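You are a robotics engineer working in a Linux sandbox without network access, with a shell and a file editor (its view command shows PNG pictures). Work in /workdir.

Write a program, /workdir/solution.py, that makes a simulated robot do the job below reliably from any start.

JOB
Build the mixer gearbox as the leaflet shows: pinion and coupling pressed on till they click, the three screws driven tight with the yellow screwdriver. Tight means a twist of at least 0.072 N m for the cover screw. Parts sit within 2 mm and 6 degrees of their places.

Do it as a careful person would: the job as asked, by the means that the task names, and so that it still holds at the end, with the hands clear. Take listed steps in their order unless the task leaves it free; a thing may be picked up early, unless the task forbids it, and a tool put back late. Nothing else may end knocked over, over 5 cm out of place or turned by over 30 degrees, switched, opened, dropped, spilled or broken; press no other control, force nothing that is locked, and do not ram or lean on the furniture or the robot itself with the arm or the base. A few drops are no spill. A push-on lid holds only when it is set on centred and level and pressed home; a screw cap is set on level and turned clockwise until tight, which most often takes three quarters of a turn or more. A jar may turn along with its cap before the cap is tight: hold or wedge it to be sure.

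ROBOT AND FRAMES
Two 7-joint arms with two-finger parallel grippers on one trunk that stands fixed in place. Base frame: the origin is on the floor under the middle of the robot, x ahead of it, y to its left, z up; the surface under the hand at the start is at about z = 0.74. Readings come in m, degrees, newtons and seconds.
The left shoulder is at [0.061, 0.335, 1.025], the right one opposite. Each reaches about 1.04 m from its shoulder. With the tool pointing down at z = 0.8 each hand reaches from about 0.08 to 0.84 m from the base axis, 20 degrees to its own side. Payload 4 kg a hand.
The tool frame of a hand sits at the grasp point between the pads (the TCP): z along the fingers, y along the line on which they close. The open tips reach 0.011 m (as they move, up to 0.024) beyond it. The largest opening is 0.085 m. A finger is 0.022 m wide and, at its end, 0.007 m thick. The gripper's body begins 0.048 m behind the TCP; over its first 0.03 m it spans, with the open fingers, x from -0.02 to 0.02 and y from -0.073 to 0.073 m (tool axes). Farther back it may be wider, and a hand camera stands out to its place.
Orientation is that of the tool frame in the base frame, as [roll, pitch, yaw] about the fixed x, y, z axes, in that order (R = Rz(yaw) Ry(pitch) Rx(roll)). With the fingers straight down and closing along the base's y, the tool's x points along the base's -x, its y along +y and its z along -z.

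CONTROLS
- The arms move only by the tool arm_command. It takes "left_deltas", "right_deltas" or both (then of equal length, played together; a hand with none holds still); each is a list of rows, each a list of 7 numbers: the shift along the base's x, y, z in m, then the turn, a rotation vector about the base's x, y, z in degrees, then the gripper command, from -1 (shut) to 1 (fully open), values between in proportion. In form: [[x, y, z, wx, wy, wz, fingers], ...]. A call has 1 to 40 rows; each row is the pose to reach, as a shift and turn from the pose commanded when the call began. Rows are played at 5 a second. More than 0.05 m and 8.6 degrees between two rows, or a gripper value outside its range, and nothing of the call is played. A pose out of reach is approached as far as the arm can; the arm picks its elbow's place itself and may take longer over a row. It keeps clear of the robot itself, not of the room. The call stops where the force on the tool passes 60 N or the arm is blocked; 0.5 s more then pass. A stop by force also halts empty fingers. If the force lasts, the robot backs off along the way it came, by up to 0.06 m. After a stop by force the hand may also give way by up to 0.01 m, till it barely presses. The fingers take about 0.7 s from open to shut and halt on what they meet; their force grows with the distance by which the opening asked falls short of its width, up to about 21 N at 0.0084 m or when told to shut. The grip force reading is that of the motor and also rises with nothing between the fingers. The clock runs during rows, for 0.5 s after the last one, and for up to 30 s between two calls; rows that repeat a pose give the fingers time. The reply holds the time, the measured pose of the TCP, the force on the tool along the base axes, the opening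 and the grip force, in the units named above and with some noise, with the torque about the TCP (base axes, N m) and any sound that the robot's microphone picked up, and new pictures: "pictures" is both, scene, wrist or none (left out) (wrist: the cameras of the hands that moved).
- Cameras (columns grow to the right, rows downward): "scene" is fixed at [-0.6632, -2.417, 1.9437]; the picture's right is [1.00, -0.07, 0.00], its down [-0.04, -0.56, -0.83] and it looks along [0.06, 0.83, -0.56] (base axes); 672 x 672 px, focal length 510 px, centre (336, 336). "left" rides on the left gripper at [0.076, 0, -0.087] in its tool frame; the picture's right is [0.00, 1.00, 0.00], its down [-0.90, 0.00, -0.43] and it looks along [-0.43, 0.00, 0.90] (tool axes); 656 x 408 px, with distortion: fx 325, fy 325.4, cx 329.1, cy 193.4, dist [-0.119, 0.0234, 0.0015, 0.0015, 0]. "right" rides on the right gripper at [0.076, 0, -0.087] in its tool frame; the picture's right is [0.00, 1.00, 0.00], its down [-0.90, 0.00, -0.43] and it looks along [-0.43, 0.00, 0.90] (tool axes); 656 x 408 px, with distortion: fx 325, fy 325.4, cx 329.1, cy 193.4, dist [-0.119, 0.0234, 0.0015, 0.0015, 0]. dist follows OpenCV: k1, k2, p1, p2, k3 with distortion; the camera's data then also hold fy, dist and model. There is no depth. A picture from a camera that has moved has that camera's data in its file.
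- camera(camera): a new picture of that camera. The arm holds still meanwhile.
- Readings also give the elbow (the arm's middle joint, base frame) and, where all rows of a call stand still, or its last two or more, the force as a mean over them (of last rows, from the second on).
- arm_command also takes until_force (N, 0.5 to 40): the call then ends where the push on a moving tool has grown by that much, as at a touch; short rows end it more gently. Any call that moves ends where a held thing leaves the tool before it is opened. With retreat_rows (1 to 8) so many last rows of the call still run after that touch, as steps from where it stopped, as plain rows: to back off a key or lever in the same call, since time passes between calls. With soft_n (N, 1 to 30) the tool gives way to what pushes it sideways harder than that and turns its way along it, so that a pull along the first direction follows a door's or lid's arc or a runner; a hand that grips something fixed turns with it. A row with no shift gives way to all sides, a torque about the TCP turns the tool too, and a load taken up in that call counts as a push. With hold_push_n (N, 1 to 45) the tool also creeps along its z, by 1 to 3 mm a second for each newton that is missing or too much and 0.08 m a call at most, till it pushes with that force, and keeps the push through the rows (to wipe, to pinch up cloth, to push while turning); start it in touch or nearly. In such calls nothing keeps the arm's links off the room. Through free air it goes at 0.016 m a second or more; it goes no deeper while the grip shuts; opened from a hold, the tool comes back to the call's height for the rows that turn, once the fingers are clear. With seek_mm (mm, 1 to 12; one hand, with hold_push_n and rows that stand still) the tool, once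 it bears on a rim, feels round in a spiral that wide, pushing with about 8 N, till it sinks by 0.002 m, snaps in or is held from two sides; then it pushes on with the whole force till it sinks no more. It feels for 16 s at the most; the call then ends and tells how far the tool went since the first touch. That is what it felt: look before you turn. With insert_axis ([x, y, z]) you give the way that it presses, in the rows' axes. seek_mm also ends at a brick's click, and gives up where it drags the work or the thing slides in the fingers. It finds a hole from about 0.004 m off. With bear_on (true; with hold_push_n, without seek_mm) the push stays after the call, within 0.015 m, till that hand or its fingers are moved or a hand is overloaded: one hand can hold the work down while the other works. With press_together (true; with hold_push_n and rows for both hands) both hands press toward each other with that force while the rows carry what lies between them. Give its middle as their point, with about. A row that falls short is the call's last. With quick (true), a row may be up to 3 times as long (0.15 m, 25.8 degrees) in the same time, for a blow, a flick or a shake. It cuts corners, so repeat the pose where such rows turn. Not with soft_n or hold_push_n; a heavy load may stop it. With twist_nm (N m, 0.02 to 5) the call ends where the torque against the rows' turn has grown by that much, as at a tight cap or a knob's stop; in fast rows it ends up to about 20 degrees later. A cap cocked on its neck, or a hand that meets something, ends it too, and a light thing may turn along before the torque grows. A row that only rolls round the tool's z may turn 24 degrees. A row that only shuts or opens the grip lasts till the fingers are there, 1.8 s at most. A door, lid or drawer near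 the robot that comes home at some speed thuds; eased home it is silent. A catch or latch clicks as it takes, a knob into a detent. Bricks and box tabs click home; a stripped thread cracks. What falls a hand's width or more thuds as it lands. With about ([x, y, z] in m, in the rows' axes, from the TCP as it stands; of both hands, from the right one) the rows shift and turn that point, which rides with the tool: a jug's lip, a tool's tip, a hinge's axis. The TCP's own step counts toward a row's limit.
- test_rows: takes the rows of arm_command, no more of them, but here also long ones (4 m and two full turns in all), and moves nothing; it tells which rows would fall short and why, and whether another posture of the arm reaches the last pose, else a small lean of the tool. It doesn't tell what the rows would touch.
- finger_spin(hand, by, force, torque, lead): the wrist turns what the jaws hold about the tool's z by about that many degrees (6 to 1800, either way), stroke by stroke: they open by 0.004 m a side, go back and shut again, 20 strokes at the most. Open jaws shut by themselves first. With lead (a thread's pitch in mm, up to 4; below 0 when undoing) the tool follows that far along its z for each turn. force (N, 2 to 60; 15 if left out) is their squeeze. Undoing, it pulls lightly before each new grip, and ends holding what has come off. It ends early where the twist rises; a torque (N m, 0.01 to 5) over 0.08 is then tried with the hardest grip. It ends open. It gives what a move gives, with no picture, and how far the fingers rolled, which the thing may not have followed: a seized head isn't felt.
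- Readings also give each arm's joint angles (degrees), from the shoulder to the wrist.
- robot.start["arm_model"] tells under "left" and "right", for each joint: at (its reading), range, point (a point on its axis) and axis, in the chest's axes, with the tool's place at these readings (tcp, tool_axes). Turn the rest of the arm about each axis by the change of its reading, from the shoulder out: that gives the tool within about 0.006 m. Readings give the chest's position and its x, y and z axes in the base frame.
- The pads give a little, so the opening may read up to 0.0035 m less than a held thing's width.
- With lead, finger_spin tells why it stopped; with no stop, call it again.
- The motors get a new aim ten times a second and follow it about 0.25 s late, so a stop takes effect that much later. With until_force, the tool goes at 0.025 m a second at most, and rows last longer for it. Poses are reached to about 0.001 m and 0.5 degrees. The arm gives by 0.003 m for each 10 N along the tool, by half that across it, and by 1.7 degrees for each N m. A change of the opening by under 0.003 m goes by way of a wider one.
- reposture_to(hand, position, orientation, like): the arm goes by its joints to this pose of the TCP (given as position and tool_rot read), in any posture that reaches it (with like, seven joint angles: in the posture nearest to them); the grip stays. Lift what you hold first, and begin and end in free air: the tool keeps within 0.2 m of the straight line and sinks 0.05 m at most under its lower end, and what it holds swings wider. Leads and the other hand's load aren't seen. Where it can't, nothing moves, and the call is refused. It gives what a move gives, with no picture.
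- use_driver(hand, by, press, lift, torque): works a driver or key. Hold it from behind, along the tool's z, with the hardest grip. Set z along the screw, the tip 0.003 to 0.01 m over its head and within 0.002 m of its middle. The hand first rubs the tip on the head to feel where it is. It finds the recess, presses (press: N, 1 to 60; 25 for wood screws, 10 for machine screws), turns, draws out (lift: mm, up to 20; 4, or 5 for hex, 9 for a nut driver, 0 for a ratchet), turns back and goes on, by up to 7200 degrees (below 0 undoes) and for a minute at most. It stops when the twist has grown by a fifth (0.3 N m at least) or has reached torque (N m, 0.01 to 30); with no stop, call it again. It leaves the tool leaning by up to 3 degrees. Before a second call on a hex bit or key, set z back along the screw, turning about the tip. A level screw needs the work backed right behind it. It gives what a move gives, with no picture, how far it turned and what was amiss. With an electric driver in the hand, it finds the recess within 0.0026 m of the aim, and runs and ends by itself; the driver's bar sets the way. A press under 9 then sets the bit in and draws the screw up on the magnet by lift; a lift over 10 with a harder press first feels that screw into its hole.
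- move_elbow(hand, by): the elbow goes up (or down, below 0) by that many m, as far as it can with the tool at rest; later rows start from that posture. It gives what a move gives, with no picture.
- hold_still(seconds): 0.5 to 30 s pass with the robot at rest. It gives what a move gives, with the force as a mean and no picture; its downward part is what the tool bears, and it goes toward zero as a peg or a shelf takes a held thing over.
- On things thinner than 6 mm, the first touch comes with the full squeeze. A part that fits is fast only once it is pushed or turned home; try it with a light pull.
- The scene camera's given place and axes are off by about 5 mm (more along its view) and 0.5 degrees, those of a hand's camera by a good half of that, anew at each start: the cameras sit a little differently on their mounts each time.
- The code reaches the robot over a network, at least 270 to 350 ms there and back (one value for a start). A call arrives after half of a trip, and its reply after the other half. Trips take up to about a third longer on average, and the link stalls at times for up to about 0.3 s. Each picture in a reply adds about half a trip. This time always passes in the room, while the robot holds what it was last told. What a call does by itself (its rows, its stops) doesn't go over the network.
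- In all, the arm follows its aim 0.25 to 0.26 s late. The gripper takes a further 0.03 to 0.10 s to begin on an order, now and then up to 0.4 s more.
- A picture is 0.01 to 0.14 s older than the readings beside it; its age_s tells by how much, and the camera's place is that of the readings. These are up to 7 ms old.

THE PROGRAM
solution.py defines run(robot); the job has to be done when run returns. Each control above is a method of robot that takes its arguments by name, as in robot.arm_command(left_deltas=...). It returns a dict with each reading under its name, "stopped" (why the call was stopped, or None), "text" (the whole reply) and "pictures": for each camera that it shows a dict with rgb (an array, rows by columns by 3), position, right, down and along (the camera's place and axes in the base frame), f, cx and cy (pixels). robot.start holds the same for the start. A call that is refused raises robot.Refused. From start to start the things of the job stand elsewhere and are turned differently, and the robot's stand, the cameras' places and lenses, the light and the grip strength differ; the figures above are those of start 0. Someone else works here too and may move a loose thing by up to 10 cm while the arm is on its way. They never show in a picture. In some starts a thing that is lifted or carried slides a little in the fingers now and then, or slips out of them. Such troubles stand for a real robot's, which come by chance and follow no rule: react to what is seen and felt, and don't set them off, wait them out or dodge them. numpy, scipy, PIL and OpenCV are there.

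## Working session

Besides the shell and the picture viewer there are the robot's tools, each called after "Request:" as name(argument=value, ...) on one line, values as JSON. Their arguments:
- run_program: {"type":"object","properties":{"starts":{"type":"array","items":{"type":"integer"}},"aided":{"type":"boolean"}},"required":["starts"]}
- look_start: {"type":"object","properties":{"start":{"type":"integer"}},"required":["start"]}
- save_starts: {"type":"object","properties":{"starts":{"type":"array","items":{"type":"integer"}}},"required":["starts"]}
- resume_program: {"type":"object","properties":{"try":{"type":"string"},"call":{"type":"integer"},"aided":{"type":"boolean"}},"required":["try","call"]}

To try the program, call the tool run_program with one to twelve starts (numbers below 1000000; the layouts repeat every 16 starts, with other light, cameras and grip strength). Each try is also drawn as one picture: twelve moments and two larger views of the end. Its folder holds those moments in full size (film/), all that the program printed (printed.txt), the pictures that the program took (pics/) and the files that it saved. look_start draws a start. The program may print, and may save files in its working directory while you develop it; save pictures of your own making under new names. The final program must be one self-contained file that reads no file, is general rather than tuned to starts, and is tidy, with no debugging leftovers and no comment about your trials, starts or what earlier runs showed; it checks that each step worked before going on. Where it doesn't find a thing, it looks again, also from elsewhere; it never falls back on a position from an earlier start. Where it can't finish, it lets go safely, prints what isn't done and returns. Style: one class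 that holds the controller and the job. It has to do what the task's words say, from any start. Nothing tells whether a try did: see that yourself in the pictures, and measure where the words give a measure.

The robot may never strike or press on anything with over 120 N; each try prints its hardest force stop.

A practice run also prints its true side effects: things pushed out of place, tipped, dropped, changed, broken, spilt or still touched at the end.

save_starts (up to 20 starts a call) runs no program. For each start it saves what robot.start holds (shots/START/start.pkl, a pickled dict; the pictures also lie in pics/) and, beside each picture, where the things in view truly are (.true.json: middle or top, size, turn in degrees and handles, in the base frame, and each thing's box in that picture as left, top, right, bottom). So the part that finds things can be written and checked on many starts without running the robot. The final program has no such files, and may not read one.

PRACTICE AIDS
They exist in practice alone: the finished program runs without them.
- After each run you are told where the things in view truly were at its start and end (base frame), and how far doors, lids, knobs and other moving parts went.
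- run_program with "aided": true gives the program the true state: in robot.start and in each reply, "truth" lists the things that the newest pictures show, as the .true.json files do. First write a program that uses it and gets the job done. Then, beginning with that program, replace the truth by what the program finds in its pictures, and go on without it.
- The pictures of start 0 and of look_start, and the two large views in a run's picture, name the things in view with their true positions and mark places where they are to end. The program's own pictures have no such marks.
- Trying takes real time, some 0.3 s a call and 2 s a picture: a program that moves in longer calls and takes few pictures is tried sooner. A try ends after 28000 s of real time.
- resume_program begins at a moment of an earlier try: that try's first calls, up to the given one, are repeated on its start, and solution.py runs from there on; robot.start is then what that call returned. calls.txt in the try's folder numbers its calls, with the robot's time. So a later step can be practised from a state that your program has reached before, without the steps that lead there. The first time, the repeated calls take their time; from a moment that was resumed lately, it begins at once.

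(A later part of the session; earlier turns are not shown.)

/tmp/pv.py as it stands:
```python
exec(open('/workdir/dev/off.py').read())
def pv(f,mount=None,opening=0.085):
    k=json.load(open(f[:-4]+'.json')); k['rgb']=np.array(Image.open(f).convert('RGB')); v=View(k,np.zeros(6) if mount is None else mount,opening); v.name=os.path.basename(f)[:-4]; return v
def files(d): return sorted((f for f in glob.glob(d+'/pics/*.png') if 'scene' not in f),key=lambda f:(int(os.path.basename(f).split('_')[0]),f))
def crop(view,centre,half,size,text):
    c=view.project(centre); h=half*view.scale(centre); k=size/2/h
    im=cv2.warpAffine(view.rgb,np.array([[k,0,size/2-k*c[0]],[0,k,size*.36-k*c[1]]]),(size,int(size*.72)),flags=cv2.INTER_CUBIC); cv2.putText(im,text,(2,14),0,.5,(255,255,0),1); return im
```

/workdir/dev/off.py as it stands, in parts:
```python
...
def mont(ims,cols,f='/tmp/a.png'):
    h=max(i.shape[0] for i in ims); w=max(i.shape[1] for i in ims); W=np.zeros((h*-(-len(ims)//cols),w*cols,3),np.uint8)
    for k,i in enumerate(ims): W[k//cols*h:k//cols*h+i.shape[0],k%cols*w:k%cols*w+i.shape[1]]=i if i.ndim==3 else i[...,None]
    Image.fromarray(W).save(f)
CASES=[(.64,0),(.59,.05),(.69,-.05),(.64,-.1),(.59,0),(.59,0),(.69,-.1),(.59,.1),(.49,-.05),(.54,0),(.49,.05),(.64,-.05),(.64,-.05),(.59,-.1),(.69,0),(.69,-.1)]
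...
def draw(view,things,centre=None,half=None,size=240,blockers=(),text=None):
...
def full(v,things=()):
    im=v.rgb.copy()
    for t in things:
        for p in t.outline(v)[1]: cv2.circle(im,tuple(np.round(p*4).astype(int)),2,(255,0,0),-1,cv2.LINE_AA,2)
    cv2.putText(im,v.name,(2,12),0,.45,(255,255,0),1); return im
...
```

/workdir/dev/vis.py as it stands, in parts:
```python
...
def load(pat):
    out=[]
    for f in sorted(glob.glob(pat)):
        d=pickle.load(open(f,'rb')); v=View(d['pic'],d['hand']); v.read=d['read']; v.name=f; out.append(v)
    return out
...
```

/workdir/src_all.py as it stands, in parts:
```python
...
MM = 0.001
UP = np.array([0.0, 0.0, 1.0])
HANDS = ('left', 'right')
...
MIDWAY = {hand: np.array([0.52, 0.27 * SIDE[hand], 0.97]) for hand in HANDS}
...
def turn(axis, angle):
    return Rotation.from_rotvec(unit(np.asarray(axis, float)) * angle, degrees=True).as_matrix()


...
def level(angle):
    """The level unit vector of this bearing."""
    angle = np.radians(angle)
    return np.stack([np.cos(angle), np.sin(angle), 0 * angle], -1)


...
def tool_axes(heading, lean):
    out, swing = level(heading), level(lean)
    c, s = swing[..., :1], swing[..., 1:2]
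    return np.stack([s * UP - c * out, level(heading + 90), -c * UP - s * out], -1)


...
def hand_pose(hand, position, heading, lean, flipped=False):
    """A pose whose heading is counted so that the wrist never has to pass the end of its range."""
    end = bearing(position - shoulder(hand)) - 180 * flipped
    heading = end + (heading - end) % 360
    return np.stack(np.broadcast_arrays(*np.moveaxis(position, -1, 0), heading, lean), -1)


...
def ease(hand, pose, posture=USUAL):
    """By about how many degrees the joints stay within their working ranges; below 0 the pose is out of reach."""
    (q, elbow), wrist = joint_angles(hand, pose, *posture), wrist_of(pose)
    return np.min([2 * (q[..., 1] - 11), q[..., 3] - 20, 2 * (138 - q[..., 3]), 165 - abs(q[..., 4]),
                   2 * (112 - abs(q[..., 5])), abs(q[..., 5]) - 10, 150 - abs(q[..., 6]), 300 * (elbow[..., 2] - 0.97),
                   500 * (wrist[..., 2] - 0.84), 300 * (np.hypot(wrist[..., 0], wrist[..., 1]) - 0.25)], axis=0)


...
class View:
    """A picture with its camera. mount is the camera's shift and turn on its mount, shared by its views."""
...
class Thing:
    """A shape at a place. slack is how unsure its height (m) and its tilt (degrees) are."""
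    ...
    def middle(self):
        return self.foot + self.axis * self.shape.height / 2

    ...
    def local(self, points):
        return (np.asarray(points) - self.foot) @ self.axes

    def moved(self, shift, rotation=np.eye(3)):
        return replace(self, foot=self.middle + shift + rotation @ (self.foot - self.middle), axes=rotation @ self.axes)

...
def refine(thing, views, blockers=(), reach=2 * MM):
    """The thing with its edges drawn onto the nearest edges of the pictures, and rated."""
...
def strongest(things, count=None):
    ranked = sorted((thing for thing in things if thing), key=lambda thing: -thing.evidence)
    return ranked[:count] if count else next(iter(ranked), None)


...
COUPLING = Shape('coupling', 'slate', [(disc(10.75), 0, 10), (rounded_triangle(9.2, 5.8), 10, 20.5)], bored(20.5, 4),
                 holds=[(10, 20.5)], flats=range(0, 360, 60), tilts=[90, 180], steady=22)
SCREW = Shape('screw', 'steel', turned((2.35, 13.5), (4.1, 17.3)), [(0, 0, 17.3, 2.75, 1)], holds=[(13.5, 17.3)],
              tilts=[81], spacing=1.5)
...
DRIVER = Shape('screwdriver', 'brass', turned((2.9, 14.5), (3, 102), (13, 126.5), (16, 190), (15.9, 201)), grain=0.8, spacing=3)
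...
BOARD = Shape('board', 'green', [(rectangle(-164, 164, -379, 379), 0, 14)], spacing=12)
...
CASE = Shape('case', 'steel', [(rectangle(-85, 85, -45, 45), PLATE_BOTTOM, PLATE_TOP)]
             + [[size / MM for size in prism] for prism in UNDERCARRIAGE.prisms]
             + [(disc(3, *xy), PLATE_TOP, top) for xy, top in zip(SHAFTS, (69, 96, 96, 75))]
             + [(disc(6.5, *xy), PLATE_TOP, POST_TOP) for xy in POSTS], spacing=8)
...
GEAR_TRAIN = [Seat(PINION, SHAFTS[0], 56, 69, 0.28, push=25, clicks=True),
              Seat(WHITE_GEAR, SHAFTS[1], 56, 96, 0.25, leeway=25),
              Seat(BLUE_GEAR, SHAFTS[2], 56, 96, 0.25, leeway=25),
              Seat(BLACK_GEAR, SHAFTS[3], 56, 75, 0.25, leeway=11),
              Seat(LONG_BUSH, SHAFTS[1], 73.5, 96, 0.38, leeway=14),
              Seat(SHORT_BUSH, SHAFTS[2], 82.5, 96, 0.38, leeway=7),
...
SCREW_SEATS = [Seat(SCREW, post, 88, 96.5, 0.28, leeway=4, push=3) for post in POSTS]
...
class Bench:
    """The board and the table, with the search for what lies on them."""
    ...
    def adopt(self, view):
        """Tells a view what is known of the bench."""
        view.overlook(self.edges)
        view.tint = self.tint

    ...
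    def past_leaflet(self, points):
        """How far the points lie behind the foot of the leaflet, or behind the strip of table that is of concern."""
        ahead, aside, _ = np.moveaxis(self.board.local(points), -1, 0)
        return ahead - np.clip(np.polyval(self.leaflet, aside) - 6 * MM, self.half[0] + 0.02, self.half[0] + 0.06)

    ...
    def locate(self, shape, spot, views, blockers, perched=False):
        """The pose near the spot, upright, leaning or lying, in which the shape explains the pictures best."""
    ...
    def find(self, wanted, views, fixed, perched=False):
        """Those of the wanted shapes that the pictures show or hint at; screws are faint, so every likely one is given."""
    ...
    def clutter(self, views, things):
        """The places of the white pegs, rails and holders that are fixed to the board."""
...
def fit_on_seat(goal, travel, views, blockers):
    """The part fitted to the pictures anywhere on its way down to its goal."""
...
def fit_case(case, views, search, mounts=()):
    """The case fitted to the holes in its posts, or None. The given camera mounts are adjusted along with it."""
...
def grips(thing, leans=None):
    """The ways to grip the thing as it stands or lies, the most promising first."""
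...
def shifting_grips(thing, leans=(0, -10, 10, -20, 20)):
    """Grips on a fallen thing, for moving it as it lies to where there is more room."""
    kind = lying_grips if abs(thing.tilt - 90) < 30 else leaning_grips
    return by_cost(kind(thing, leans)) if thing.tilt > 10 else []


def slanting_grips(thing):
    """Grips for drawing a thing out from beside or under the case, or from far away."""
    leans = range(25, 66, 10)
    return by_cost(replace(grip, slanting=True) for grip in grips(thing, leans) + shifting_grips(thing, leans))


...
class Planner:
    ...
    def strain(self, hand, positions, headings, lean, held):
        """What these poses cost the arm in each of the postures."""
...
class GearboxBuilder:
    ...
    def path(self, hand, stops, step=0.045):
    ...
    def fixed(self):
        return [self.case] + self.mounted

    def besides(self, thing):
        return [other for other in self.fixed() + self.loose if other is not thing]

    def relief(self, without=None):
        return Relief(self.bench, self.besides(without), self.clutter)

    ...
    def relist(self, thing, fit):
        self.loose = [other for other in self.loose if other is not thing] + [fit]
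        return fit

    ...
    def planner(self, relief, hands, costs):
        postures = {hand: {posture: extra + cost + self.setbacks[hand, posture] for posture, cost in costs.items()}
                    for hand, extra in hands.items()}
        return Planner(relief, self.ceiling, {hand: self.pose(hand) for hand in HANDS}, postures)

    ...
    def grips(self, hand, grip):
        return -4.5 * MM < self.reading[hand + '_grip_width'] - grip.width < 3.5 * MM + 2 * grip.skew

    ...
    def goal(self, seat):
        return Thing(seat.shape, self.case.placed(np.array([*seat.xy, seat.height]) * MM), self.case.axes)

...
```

```bash
cd /workdir; python - <<'E'
exec(open('/tmp/pv.py').read())
ims=[]
for fr in (-2,-1):
  for s in (1035,1030,1031,1038):
    d=f'/workdir/runs/034_start{s}'; k=json.load(open(d+'/pics/000_scene.json')); fs=sorted(glob.glob(d+'/film/*.png'))
    k['rgb']=np.array(Image.open(fs[fr]).convert('RGB').crop((120,0,520,400)).resize((672,672),Image.BICUBIC)); v=View(k,np.zeros(6)); c=np.array([*CASES[s%16],.863])+[0,-.046,0]
    im=crop(v,c,.2,420,f'{s} {os.path.basename(fs[fr])}'); cv2.circle(im,(210,151),40,(255,0,0),1); ims.append(im)
mont(ims,4)
E
for s in 1035 1030 1031 1038; do echo $s; tail -22 runs/034_start$s/calls.txt | cut -c1-120 | tr '\n' ';'; echo; cat runs/034_start$s/printed.txt; done
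```

```text
1035
982 2169.9 s arm_command;983 2171.5 s arm_command;984 2173.4 s arm_command;985 2175.2 s arm_command;986 2177.1 s arm_command;987 2178.7 s arm_command;988 2181.8 s arm_command;989 2183.2 s arm_command;990 2184.6 s arm_command;991 2186.1 s arm_command;992 2187.5 s arm_command;993 2188.9 s arm_command;994 2190.4 s arm_command;995 2191.8 s arm_command;996 2193.2 s arm_command;997 2199.5 s arm_command;998 2201.0 s arm_command;999 2202.8 s arm_command;1000 2204.2 s arm_command;1001 2205.7 s arm_command;1002 2207.1 s arm_command;1003 2211.1 s arm_command;
The gearbox is built.
1030
1050 2361.3 s camera;1051 2363.7 s arm_command;1052 2365.3 s arm_command;1053 2367.2 s arm_command;1054 2369.0 s arm_command;1055 2370.8 s arm_command;1056 2372.4 s arm_command;1057 2376.3 s arm_command;1058 2377.7 s arm_command;1059 2379.1 s arm_command;1060 2380.5 s arm_command;1061 2381.9 s arm_command;1062 2383.3 s arm_command;1063 2384.7 s arm_command;1064 2386.1 s arm_command;1065 2392.4 s arm_command;1066 2394.0 s arm_command;1067 2395.8 s arm_command;1068 2397.2 s arm_command;1069 2398.7 s arm_command;1070 2400.1 s arm_command;1071 2404.1 s arm_command;
The gearbox is built.
1031
1080 2338.3 s arm_command;1081 2339.9 s arm_command;1082 2340.2 s camera;1083 2342.7 s arm_command;1084 2344.3 s arm_command;1085 2346.2 s arm_command;1086 2348.0 s arm_command;1087 2349.8 s arm_command;1088 2351.4 s arm_command;1089 2354.8 s arm_command;1090 2356.2 s arm_command;1091 2357.6 s arm_command;1092 2359.0 s arm_command;1093 2360.4 s arm_command;1094 2361.8 s arm_command;1095 2365.9 s arm_command;1096 2367.3 s arm_command;1097 2369.1 s arm_command;1098 2370.4 s arm_command;1099 2371.8 s arm_command;1100 2373.2 s arm_command;1101 2377.8 s arm_command;
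The gearbox is built.
1038
1024 2344.2 s arm_command;1025 2345.9 s arm_command;1026 2346.3 s camera;1027 2349.1 s arm_command;1028 2350.8 s arm_command;1029 2352.7 s arm_command;1030 2354.6 s arm_command;1031 2356.4 s arm_command;1032 2358.1 s arm_command;1033 2361.2 s arm_command;1034 2362.7 s arm_command;1035 2364.1 s arm_command;1036 2365.6 s arm_command;1037 2367.0 s arm_command;1038 2378.4 s arm_command;1039 2379.9 s arm_command;1040 2381.8 s arm_command;1041 2383.6 s arm_command;1042 2385.1 s arm_command;1043 2386.5 s arm_command;1044 2388.0 s arm_command;1045 2392.4 s arm_command;
The gearbox is built.
```

View /tmp/a.png

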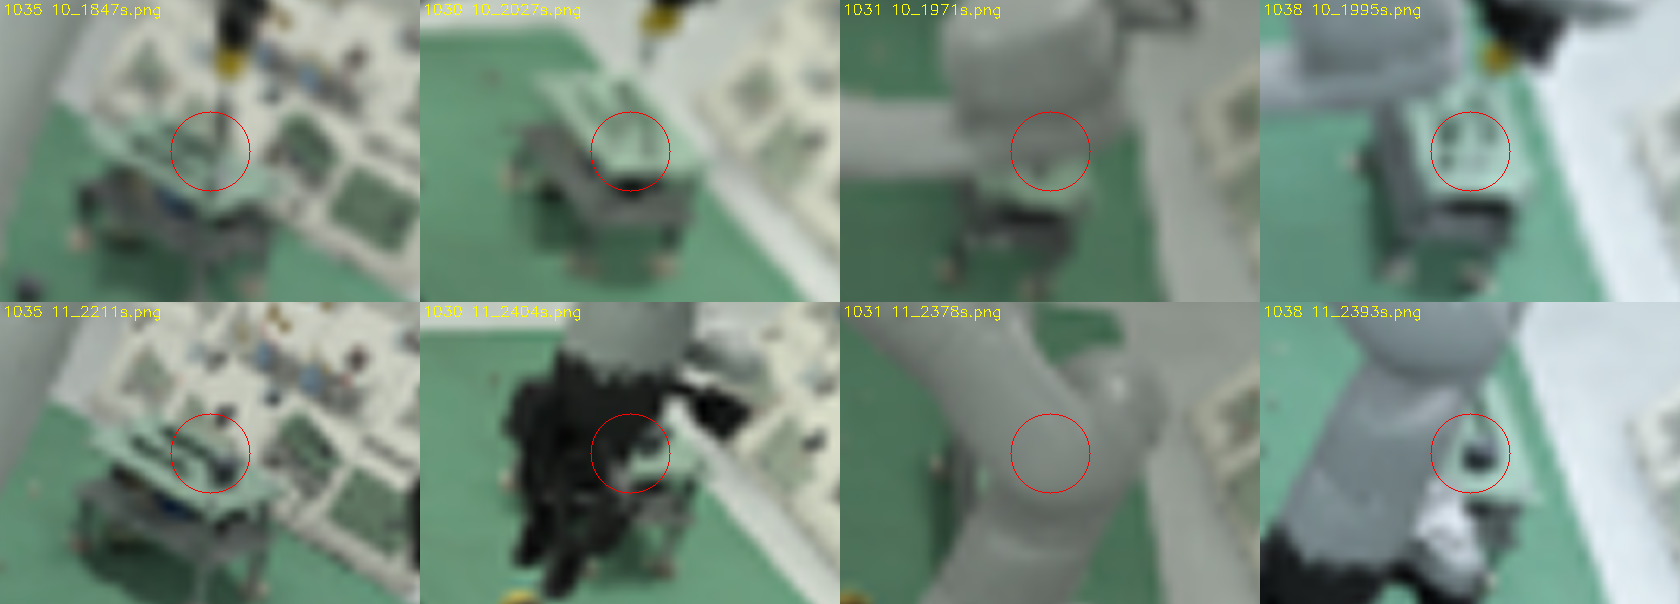

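```bash
cd /workdir; cat > /tmp/g0.py <<'E'
exec(open('/tmp/pv.py').read())
import time
def rebuild(s,run='034'):
    d=f'/workdir/runs/{run}_start{s}'; fs=files(d); m={h:np.zeros(6) for h in HANDS}
    def ld(f): return pv(f,m['left' if 'left' in f else 'right'])
    first=[ld(f) for f in fs[2:16]]; case=fit_case(Thing(CASE,np.array([*CASES[s%16],.754]),turn(UP,-90)),first,.025,list(m.values())); sv=first[:8]
    B=Bench(refine(Thing(BOARD,case.foot-[.0256,0,.014],np.eye(3)),sv,[case],4*MM),sv)
    j=GearboxBuilder.__new__(GearboxBuilder); j.bench,j.case,j.ceiling,j.setbacks,j.struck,j.loose=B,case,.884,Counter(),[],[]
    j.mounted=[j.goal(x) for x in GEAR_TRAIN+SCREW_SEATS[:2]]; j.pose=lambda h:hand_pose(h,MIDWAY[h],180,0); j.driver_home=None
    def get(f):
        v=ld(f); B.adopt(v); return v
    return j,fs,get
E
cat > /tmp/g1.py <<'E'
exec(open('/tmp/g0.py').read())
j,fs,get=rebuild(1024); B=j.bench; sv=[get(f) for f in fs[-11:-3]]; st=[get(f) for f in fs[-3:]]
j.loose=B.find([SCREW,DRIVER,COUPLING],sv,j.fixed()); j.clutter=B.clutter(sv,j.fixed()+j.loose)
for t in j.loose: print(t.shape.name,t.middle,t.axis,t.match,t.evidence)
t=max((t for t in j.loose if t.shape is SCREW),key=lambda t:t.middle[0]); f=B.locate(SCREW,t.middle,st,j.besides(t)); print(f.middle,f.axis,f.match,f.evidence); t=j.relist(t,f)
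print('leaflet',B.leaflet,'half',B.half,'local',B.board.local(t.middle),B.board.local(t.foot),'past',B.past_leaflet(t.middle),B.past_leaflet(t.foot))
rel=j.relief(without=t); P=j.planner(rel,dict.fromkeys(HANDS,0),j.POSTURES)
for name,G in (('grips',grips(t)),('shift',shifting_grips(t)),('slant',slanting_grips(t))):
    c=Counter()
    for g in G:
        pos=g.foot-tool_axes(g.headings,g.lean)@g.held.foot; rf=rel.room_below if g.slanting else rel.room
        ok=np.isfinite(min(P.strain(h,pos,g.headings,g.lean,g.held).min() for h in HANDS))
        r=min(rf(pos,g.headings,g.lean,0)[0],rf(pos,g.headings,g.lean,g.width+2*(.003+g.skew))[0])
        c[(bool(ok),bool(r))]+=1
        if r: c[('room',round(g.headings[0])%360,g.lean,bool(ok))]+=1
    print(name,c)
for hd in (5,20,35,170,185,200,215):
    print(hd,[(l,int(ease('right',hand_pose('right',t.middle-tool_axes(hd,l)[:,2]*.022,hd,l)))) for l in range(-60,66,15)])
mont([draw(v,t,half=.035,size=420) for v in st[:2]+[sv[5],sv[7]]],4)
E
python /tmp/g1.py
```

```text
screwdriver [ 0.5097 -0.2657  0.7664] [0.0089 0.9978 0.0663] 0.44305039190355017 15.073907577561783
coupling [0.4645 0.1536 0.765 ] [-0.  0.  1.] 0.5718790107779761 13.034151782753167
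screw [ 0.796  -0.1173  0.7442] [-0.8879 -0.4431  0.1236] 0.4060968033480247 4.774536067388594
screw [ 0.706  -0.1855  0.7582] [0.9923 0.0137 0.1227] 0.2745154021221017 2.712037945703111
[ 0.7961 -0.1179  0.7438] [-0.9204 -0.3363  0.1992] 0.47931435493128505 6.26591655105381
leaflet [0.02  0.194] half [0.164 0.379] local [ 0.181  -0.118   0.0031] [ 0.189  -0.1151  0.0013] past -0.0046241007363608255 0.0032788383879961414
grips Counter({(False, False): 350, (True, False): 100})
shift Counter({(False, False): 657, (True, False): 39})
slant Counter({(True, False): 157, (False, False): 89})
5 [(-60, 9), (-45, 4), (-30, 1), (-15, -15), (0, -19), (15, -19), (30, -19), (45, -39), (60, -61)]
20 [(-60, -7), (-45, 2), (-30, -19), (-15, -25), (0, -26), (15, -26), (30, -26), (45, -40), (60, -63)]
35 [(-60, 24), (-45, 9), (-30, 15), (-15, -6), (0, -19), (15, -19), (30, -19), (45, -37), (60, -58)]
170 [(-60, -54), (-45, -33), (-30, -19), (-15, -19), (0, -19), (15, 19), (30, 21), (45, 15), (60, -4)]
185 [(-60, -61), (-45, -39), (-30, -19), (-15, -19), (0, -19), (15, 23), (30, 11), (45, 4), (60, -20)]
200 [(-60, -63), (-45, -40), (-30, -19), (-15, -19), (0, -19), (15, 23), (30, 9), (45, -16), (60, -27)]
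215 [(-60, -58), (-45, -37), (-30, -19), (-15, -19), (0, -19), (15, 21), (30, 15), (45, 9), (60, -13)]
```

View /tmp/a.png

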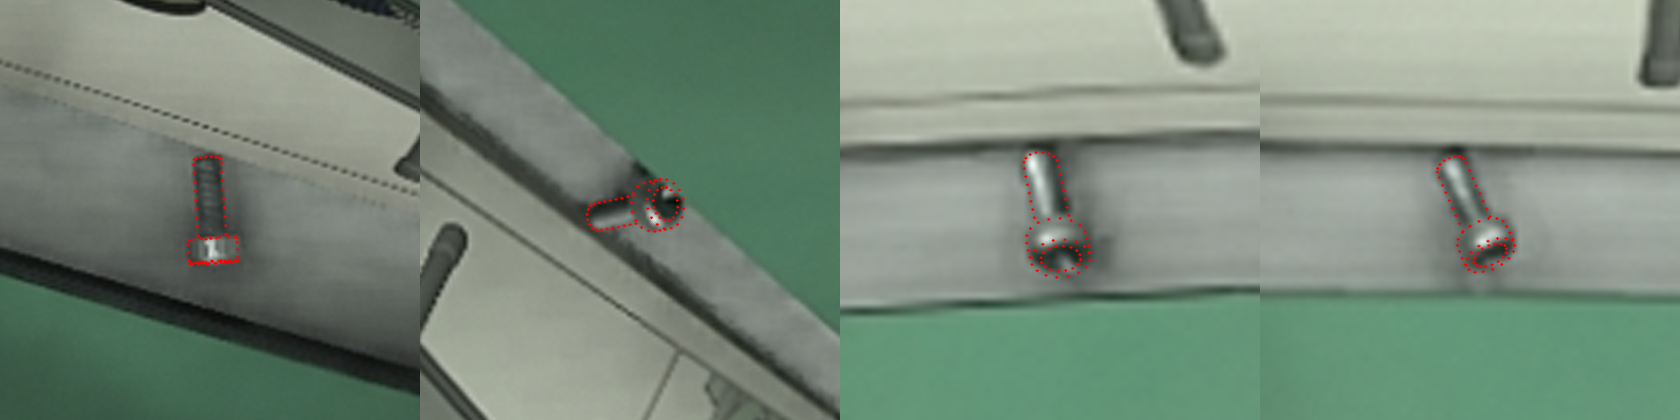

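```bash
cd /workdir; cmp solution.py runs/034_start1032/solution.py && echo same; grep -n -i -E "open\(|pickle|truth|debug|todo|\bstart [0-9]|trial|earlier|import " solution.py; grep -n "print(" solution.py; python - <<'E'
exec(open('/tmp/g0.py').read())
j,fs,get=rebuild(1032); ns=[os.path.basename(f).split('_')[0] for f in fs]
print(' '.join(('S' if ns.count(n)==2 else os.path.basename(f).split('_')[1][0])+n for f,n in zip(fs,ns)))
i=next(i for i in range(17,len(fs)) if ns.count(ns[i])==2)
last=[k for k in range(17,len(fs)-14) if ns.count(ns[k])==2][-1]
mont([cv2.resize(full(get(f)),(492,306)) for f in fs[i-2:i]+[fs[i+k] for k in (1,2,5,6)]+fs[last+1:last+13:2]],3)
E
```

```text
same
8:from collections import Counter
9:from dataclasses import dataclass, replace
10:from functools import cached_property, lru_cache, partial
11:from itertools import islice, product
12:from statistics import median_low
14:import cv2
15:import numpy as np
16:from scipy.ndimage import maximum_filter
17:from scipy.optimize import least_squares, linear_sum_assignment
18:from scipy.spatial.transform import Rotation
2075:                print(f'Trouble: {trouble}.')
2098:                print(f'Trouble: {trouble}.')
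2099:        print('Not done: ' + ', '.join(name for name, _ in steps) + '.' if steps else 'The gearbox is built.')
S000 S000 S001 S001 S003 S003 S004 S004 S006 S006 l012 l016 l020 r026 r030 r034 r038 l060 l063 l067 l071 S090 S090 S091 S091 S093 S093 S094 S094 l099 l122 l125 l129 l132 l135 S139 S139 S140 S140 S141 S141 S142 S142 l147 r162 r166 r169 S170 S170 S171 S171 S173 S173 S174 S174 l179 l182 l185 r190 r210 r214 r217 S218 S218 S219 S219 S220 S220 S221 S221 l226 l229 l233 l236 r271 r274 r278 S279 S279 S280 S280 S281 S281 S282 S282 r287 r307 l311 l314 l317 r322 S338 S338 S339 S339 S340 S340 S341 S341 l345 l364 l367 l387 l390 l413 l416 l439 r443 r446 r449 r452 r490 r494 r497 r500 r519 S520 S520 S522 S522 S523 S523 S524 S524 l528 l546 r551 r570 r573 r576 r579 r581 r606 r609 r612 S613 S613 S615 S615 S616 S616 S617 S617 r621 r624 r627 r630 r633 r636 r639 r642 r645 r649 r652 r655 r658 r661 r664 r667 r669 r672 r676 r679 r684 r687 r690 S691 S691 S692 S692 S693 S693 S694 S694 r698 r701 r704 r708 r711 r714 r717 r720 r723 r726 r729 r732 r735 r738 r742 r745 r748 r751 r754 r756 r759 r762 r765 r770 r773 r776 S777 S777 S778 S778 S780 S780 S781 S781 r785 r788 r791 r794 r797 r800 r803 r806 r809 r812 r816 r819 r822 r825 r828 r831 l835 l838 l840 S841 S841 S842 S842 S843 S843 S844 S844 r848 r852 r855 r858 r861 r864 S865 S865 S866 S866 S867 S867 S868 S868 r872 r875 r878 r881 r884 r888 S889 S889 S890 S890 S891 S891 S892 S892 r896 r899 r902 r905 r908 r911 r914 r917 r920 r923 r927 r930 r933 r935 r938 r941 r944 r964 r969 r984 r987 r993 r1001 r1010 r1020 r1029 r1037 r1046 r1053 r1064 r1075 r1083 r1094 r1102 r1110 r1121 r1128 r1140 r1149 r1156 r1168 r1171 r1177 r1184 r1195 r1203 r1211 r1214 r1221 r1227 r1238 r1241 r1248 r1255 r1263 r1271 r1275 r1281 r1288 r1296 r1304 r1314 r1322 r1329 r1336 r1345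 r1352 r1360 r1367 r1375 r1386 r1394 r1405 r1413 r1422 r1429 r1439 r1446 r1453 r1465 r1468 r1474 r1481 r1488 r1495 r1502 r1509 r1516 r1523 r1534 r1542 r1551 r1554 r1565 r1573 r1584 r1591 r1598 r1606 r1616 r1623 r1632 r1640 r1651 r1659 r1666 r1674 r1680 S1694 S1694 S1695 S1695 S1696 S1696 S1697 S1697 r1701
```

View /tmp/a.png

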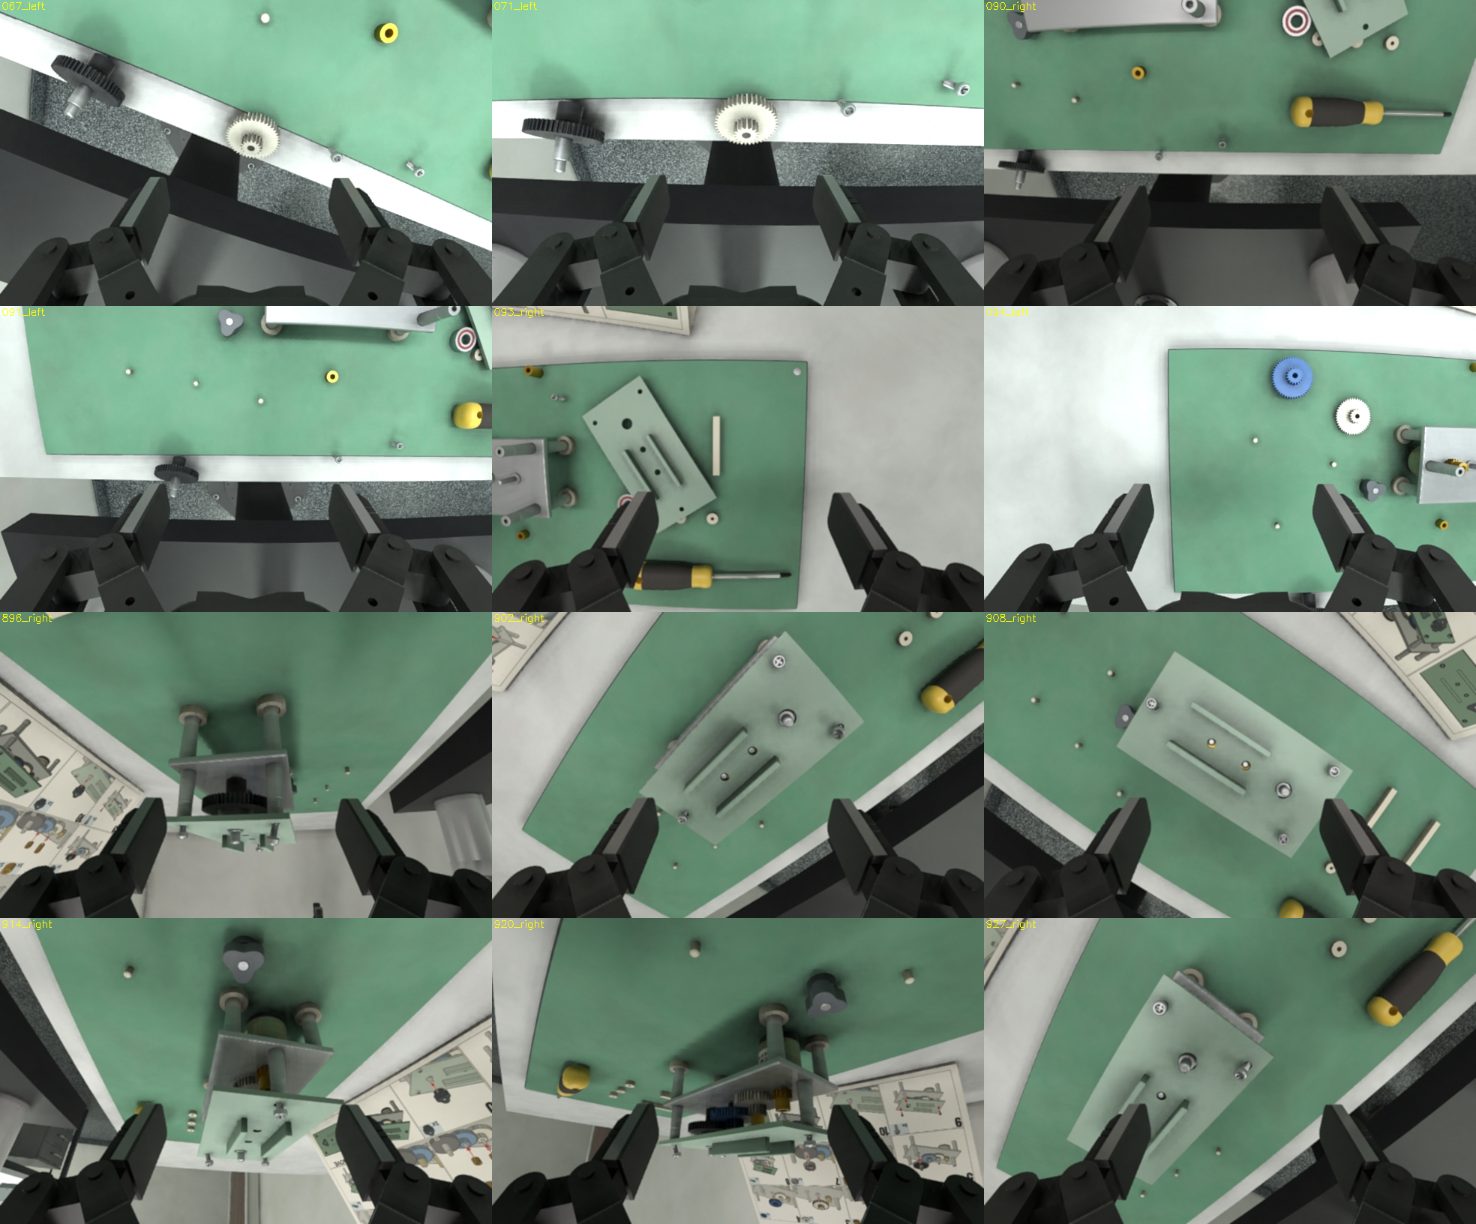

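```bash
cd /workdir; cat > /tmp/g2.py <<'E'
exec(open('/tmp/g0.py').read())
j,fs,get=rebuild(1032); F={os.path.basename(f)[:-4]:f for f in fs}; G=lambda *ns:[get(F['%03d_right'%n]) for n in ns]
seat=SCREW_SEATS[2]; goal=j.goal(seat); ims=[]
for ns in ((606,609,612),(684,687,690),(770,773,776),(858,861,864),(881,884,888),(935,938,941),(964,)):
    vs=G(*ns); f=fit_on_seat(goal,(seat.entry-seat.height)*MM,vs,j.fixed()); print(ns,f and ((f.middle-goal.middle)*1000,round(f.match,2),round(f.evidence,1)))
    t=strongest(refine(refine(replace(goal.moved(UP*z*MM,turn(level(a),tl)),slack=(2*MM,8)),vs,j.fixed(),2.5*MM),vs,j.fixed()) for z in (0,3,6) for a in range(0,360,60) for tl in (10,20)); print('    free',(t.middle-goal.middle)*1000,t.tilt,t.match,t.evidence)
    ims+=[draw(v,goal,half=.022,size=250,text=v.name,blockers=j.fixed()) for v in vs]
ims+=[draw(v,goal,half=.022,size=250,text=v.name,blockers=j.fixed()) for v in G(944)]
mont(ims,6)
mont([cv2.resize(full(get(F[n])),(492,306)) for n in ('570_left','573_right','576_right','579_right','581_right','322_right','339_left','341_left','341_right')],3,'/tmp/b.png')
E
python /tmp/g2.py
```

```text
(606, 609, 612) (array([ 0.5166, -0.6977, -2.2943]), np.float64(0.22), np.float64(2.2))
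    free [1.5473 1.4259 3.9943] 24.425433474055176 0.4367220181670641 6.554009780421797
(684, 687, 690) (array([-1.3682, -0.2963,  3.3103]), np.float64(0.16), np.float64(1.2))
    free [1.4248 0.435  4.2994] 31.851827279158908 0.46131941214122985 7.203572790101841
(770, 773, 776) (array([-0.3582, -1.128 ,  8.833 ]), np.float64(0.17), np.float64(1.4))
    free [2.1097 1.3191 4.1229] 20.35099120503475 0.47326292563267175 7.282514672012079
(858, 861, 864) (array([0., 0., 0.]), 0.0, np.float64(0.0))
    free [ 0.  0. -0.] 9.999999999999975 0.0 0.0
(881, 884, 888) (array([0., 0., 0.]), 0.0, np.float64(0.0))
    free [ 0.  0. -0.] 9.999999999999975 0.0 0.0
(935, 938, 941) (array([ 0.2763, -0.2752, -2.1834]), np.float64(0.18), np.float64(1.5))
    free [1.225  0.7777 4.3791] 30.339920918598914 0.4334568463428871 6.439505931488271
(964,) (array([-0.0696,  0.6539, -1.6195]), np.float64(0.63), np.float64(5.6))
    free [-1.671   0.5949 -1.6477] 11.991708429644081 0.6152218311777813 5.522609042302181
Traceback (most recent call last):
  File "/tmp/g2.py", line 10, in <module>
    mont([cv2.resize(full(get(F[n])),(492,306)) for n in ('570_left','573_right','576_right','579_right','581_right','322_right','339_left','341_left','341_right')],3,'/tmp/b.png')
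                              ~^^^
KeyError: '570_left'
```

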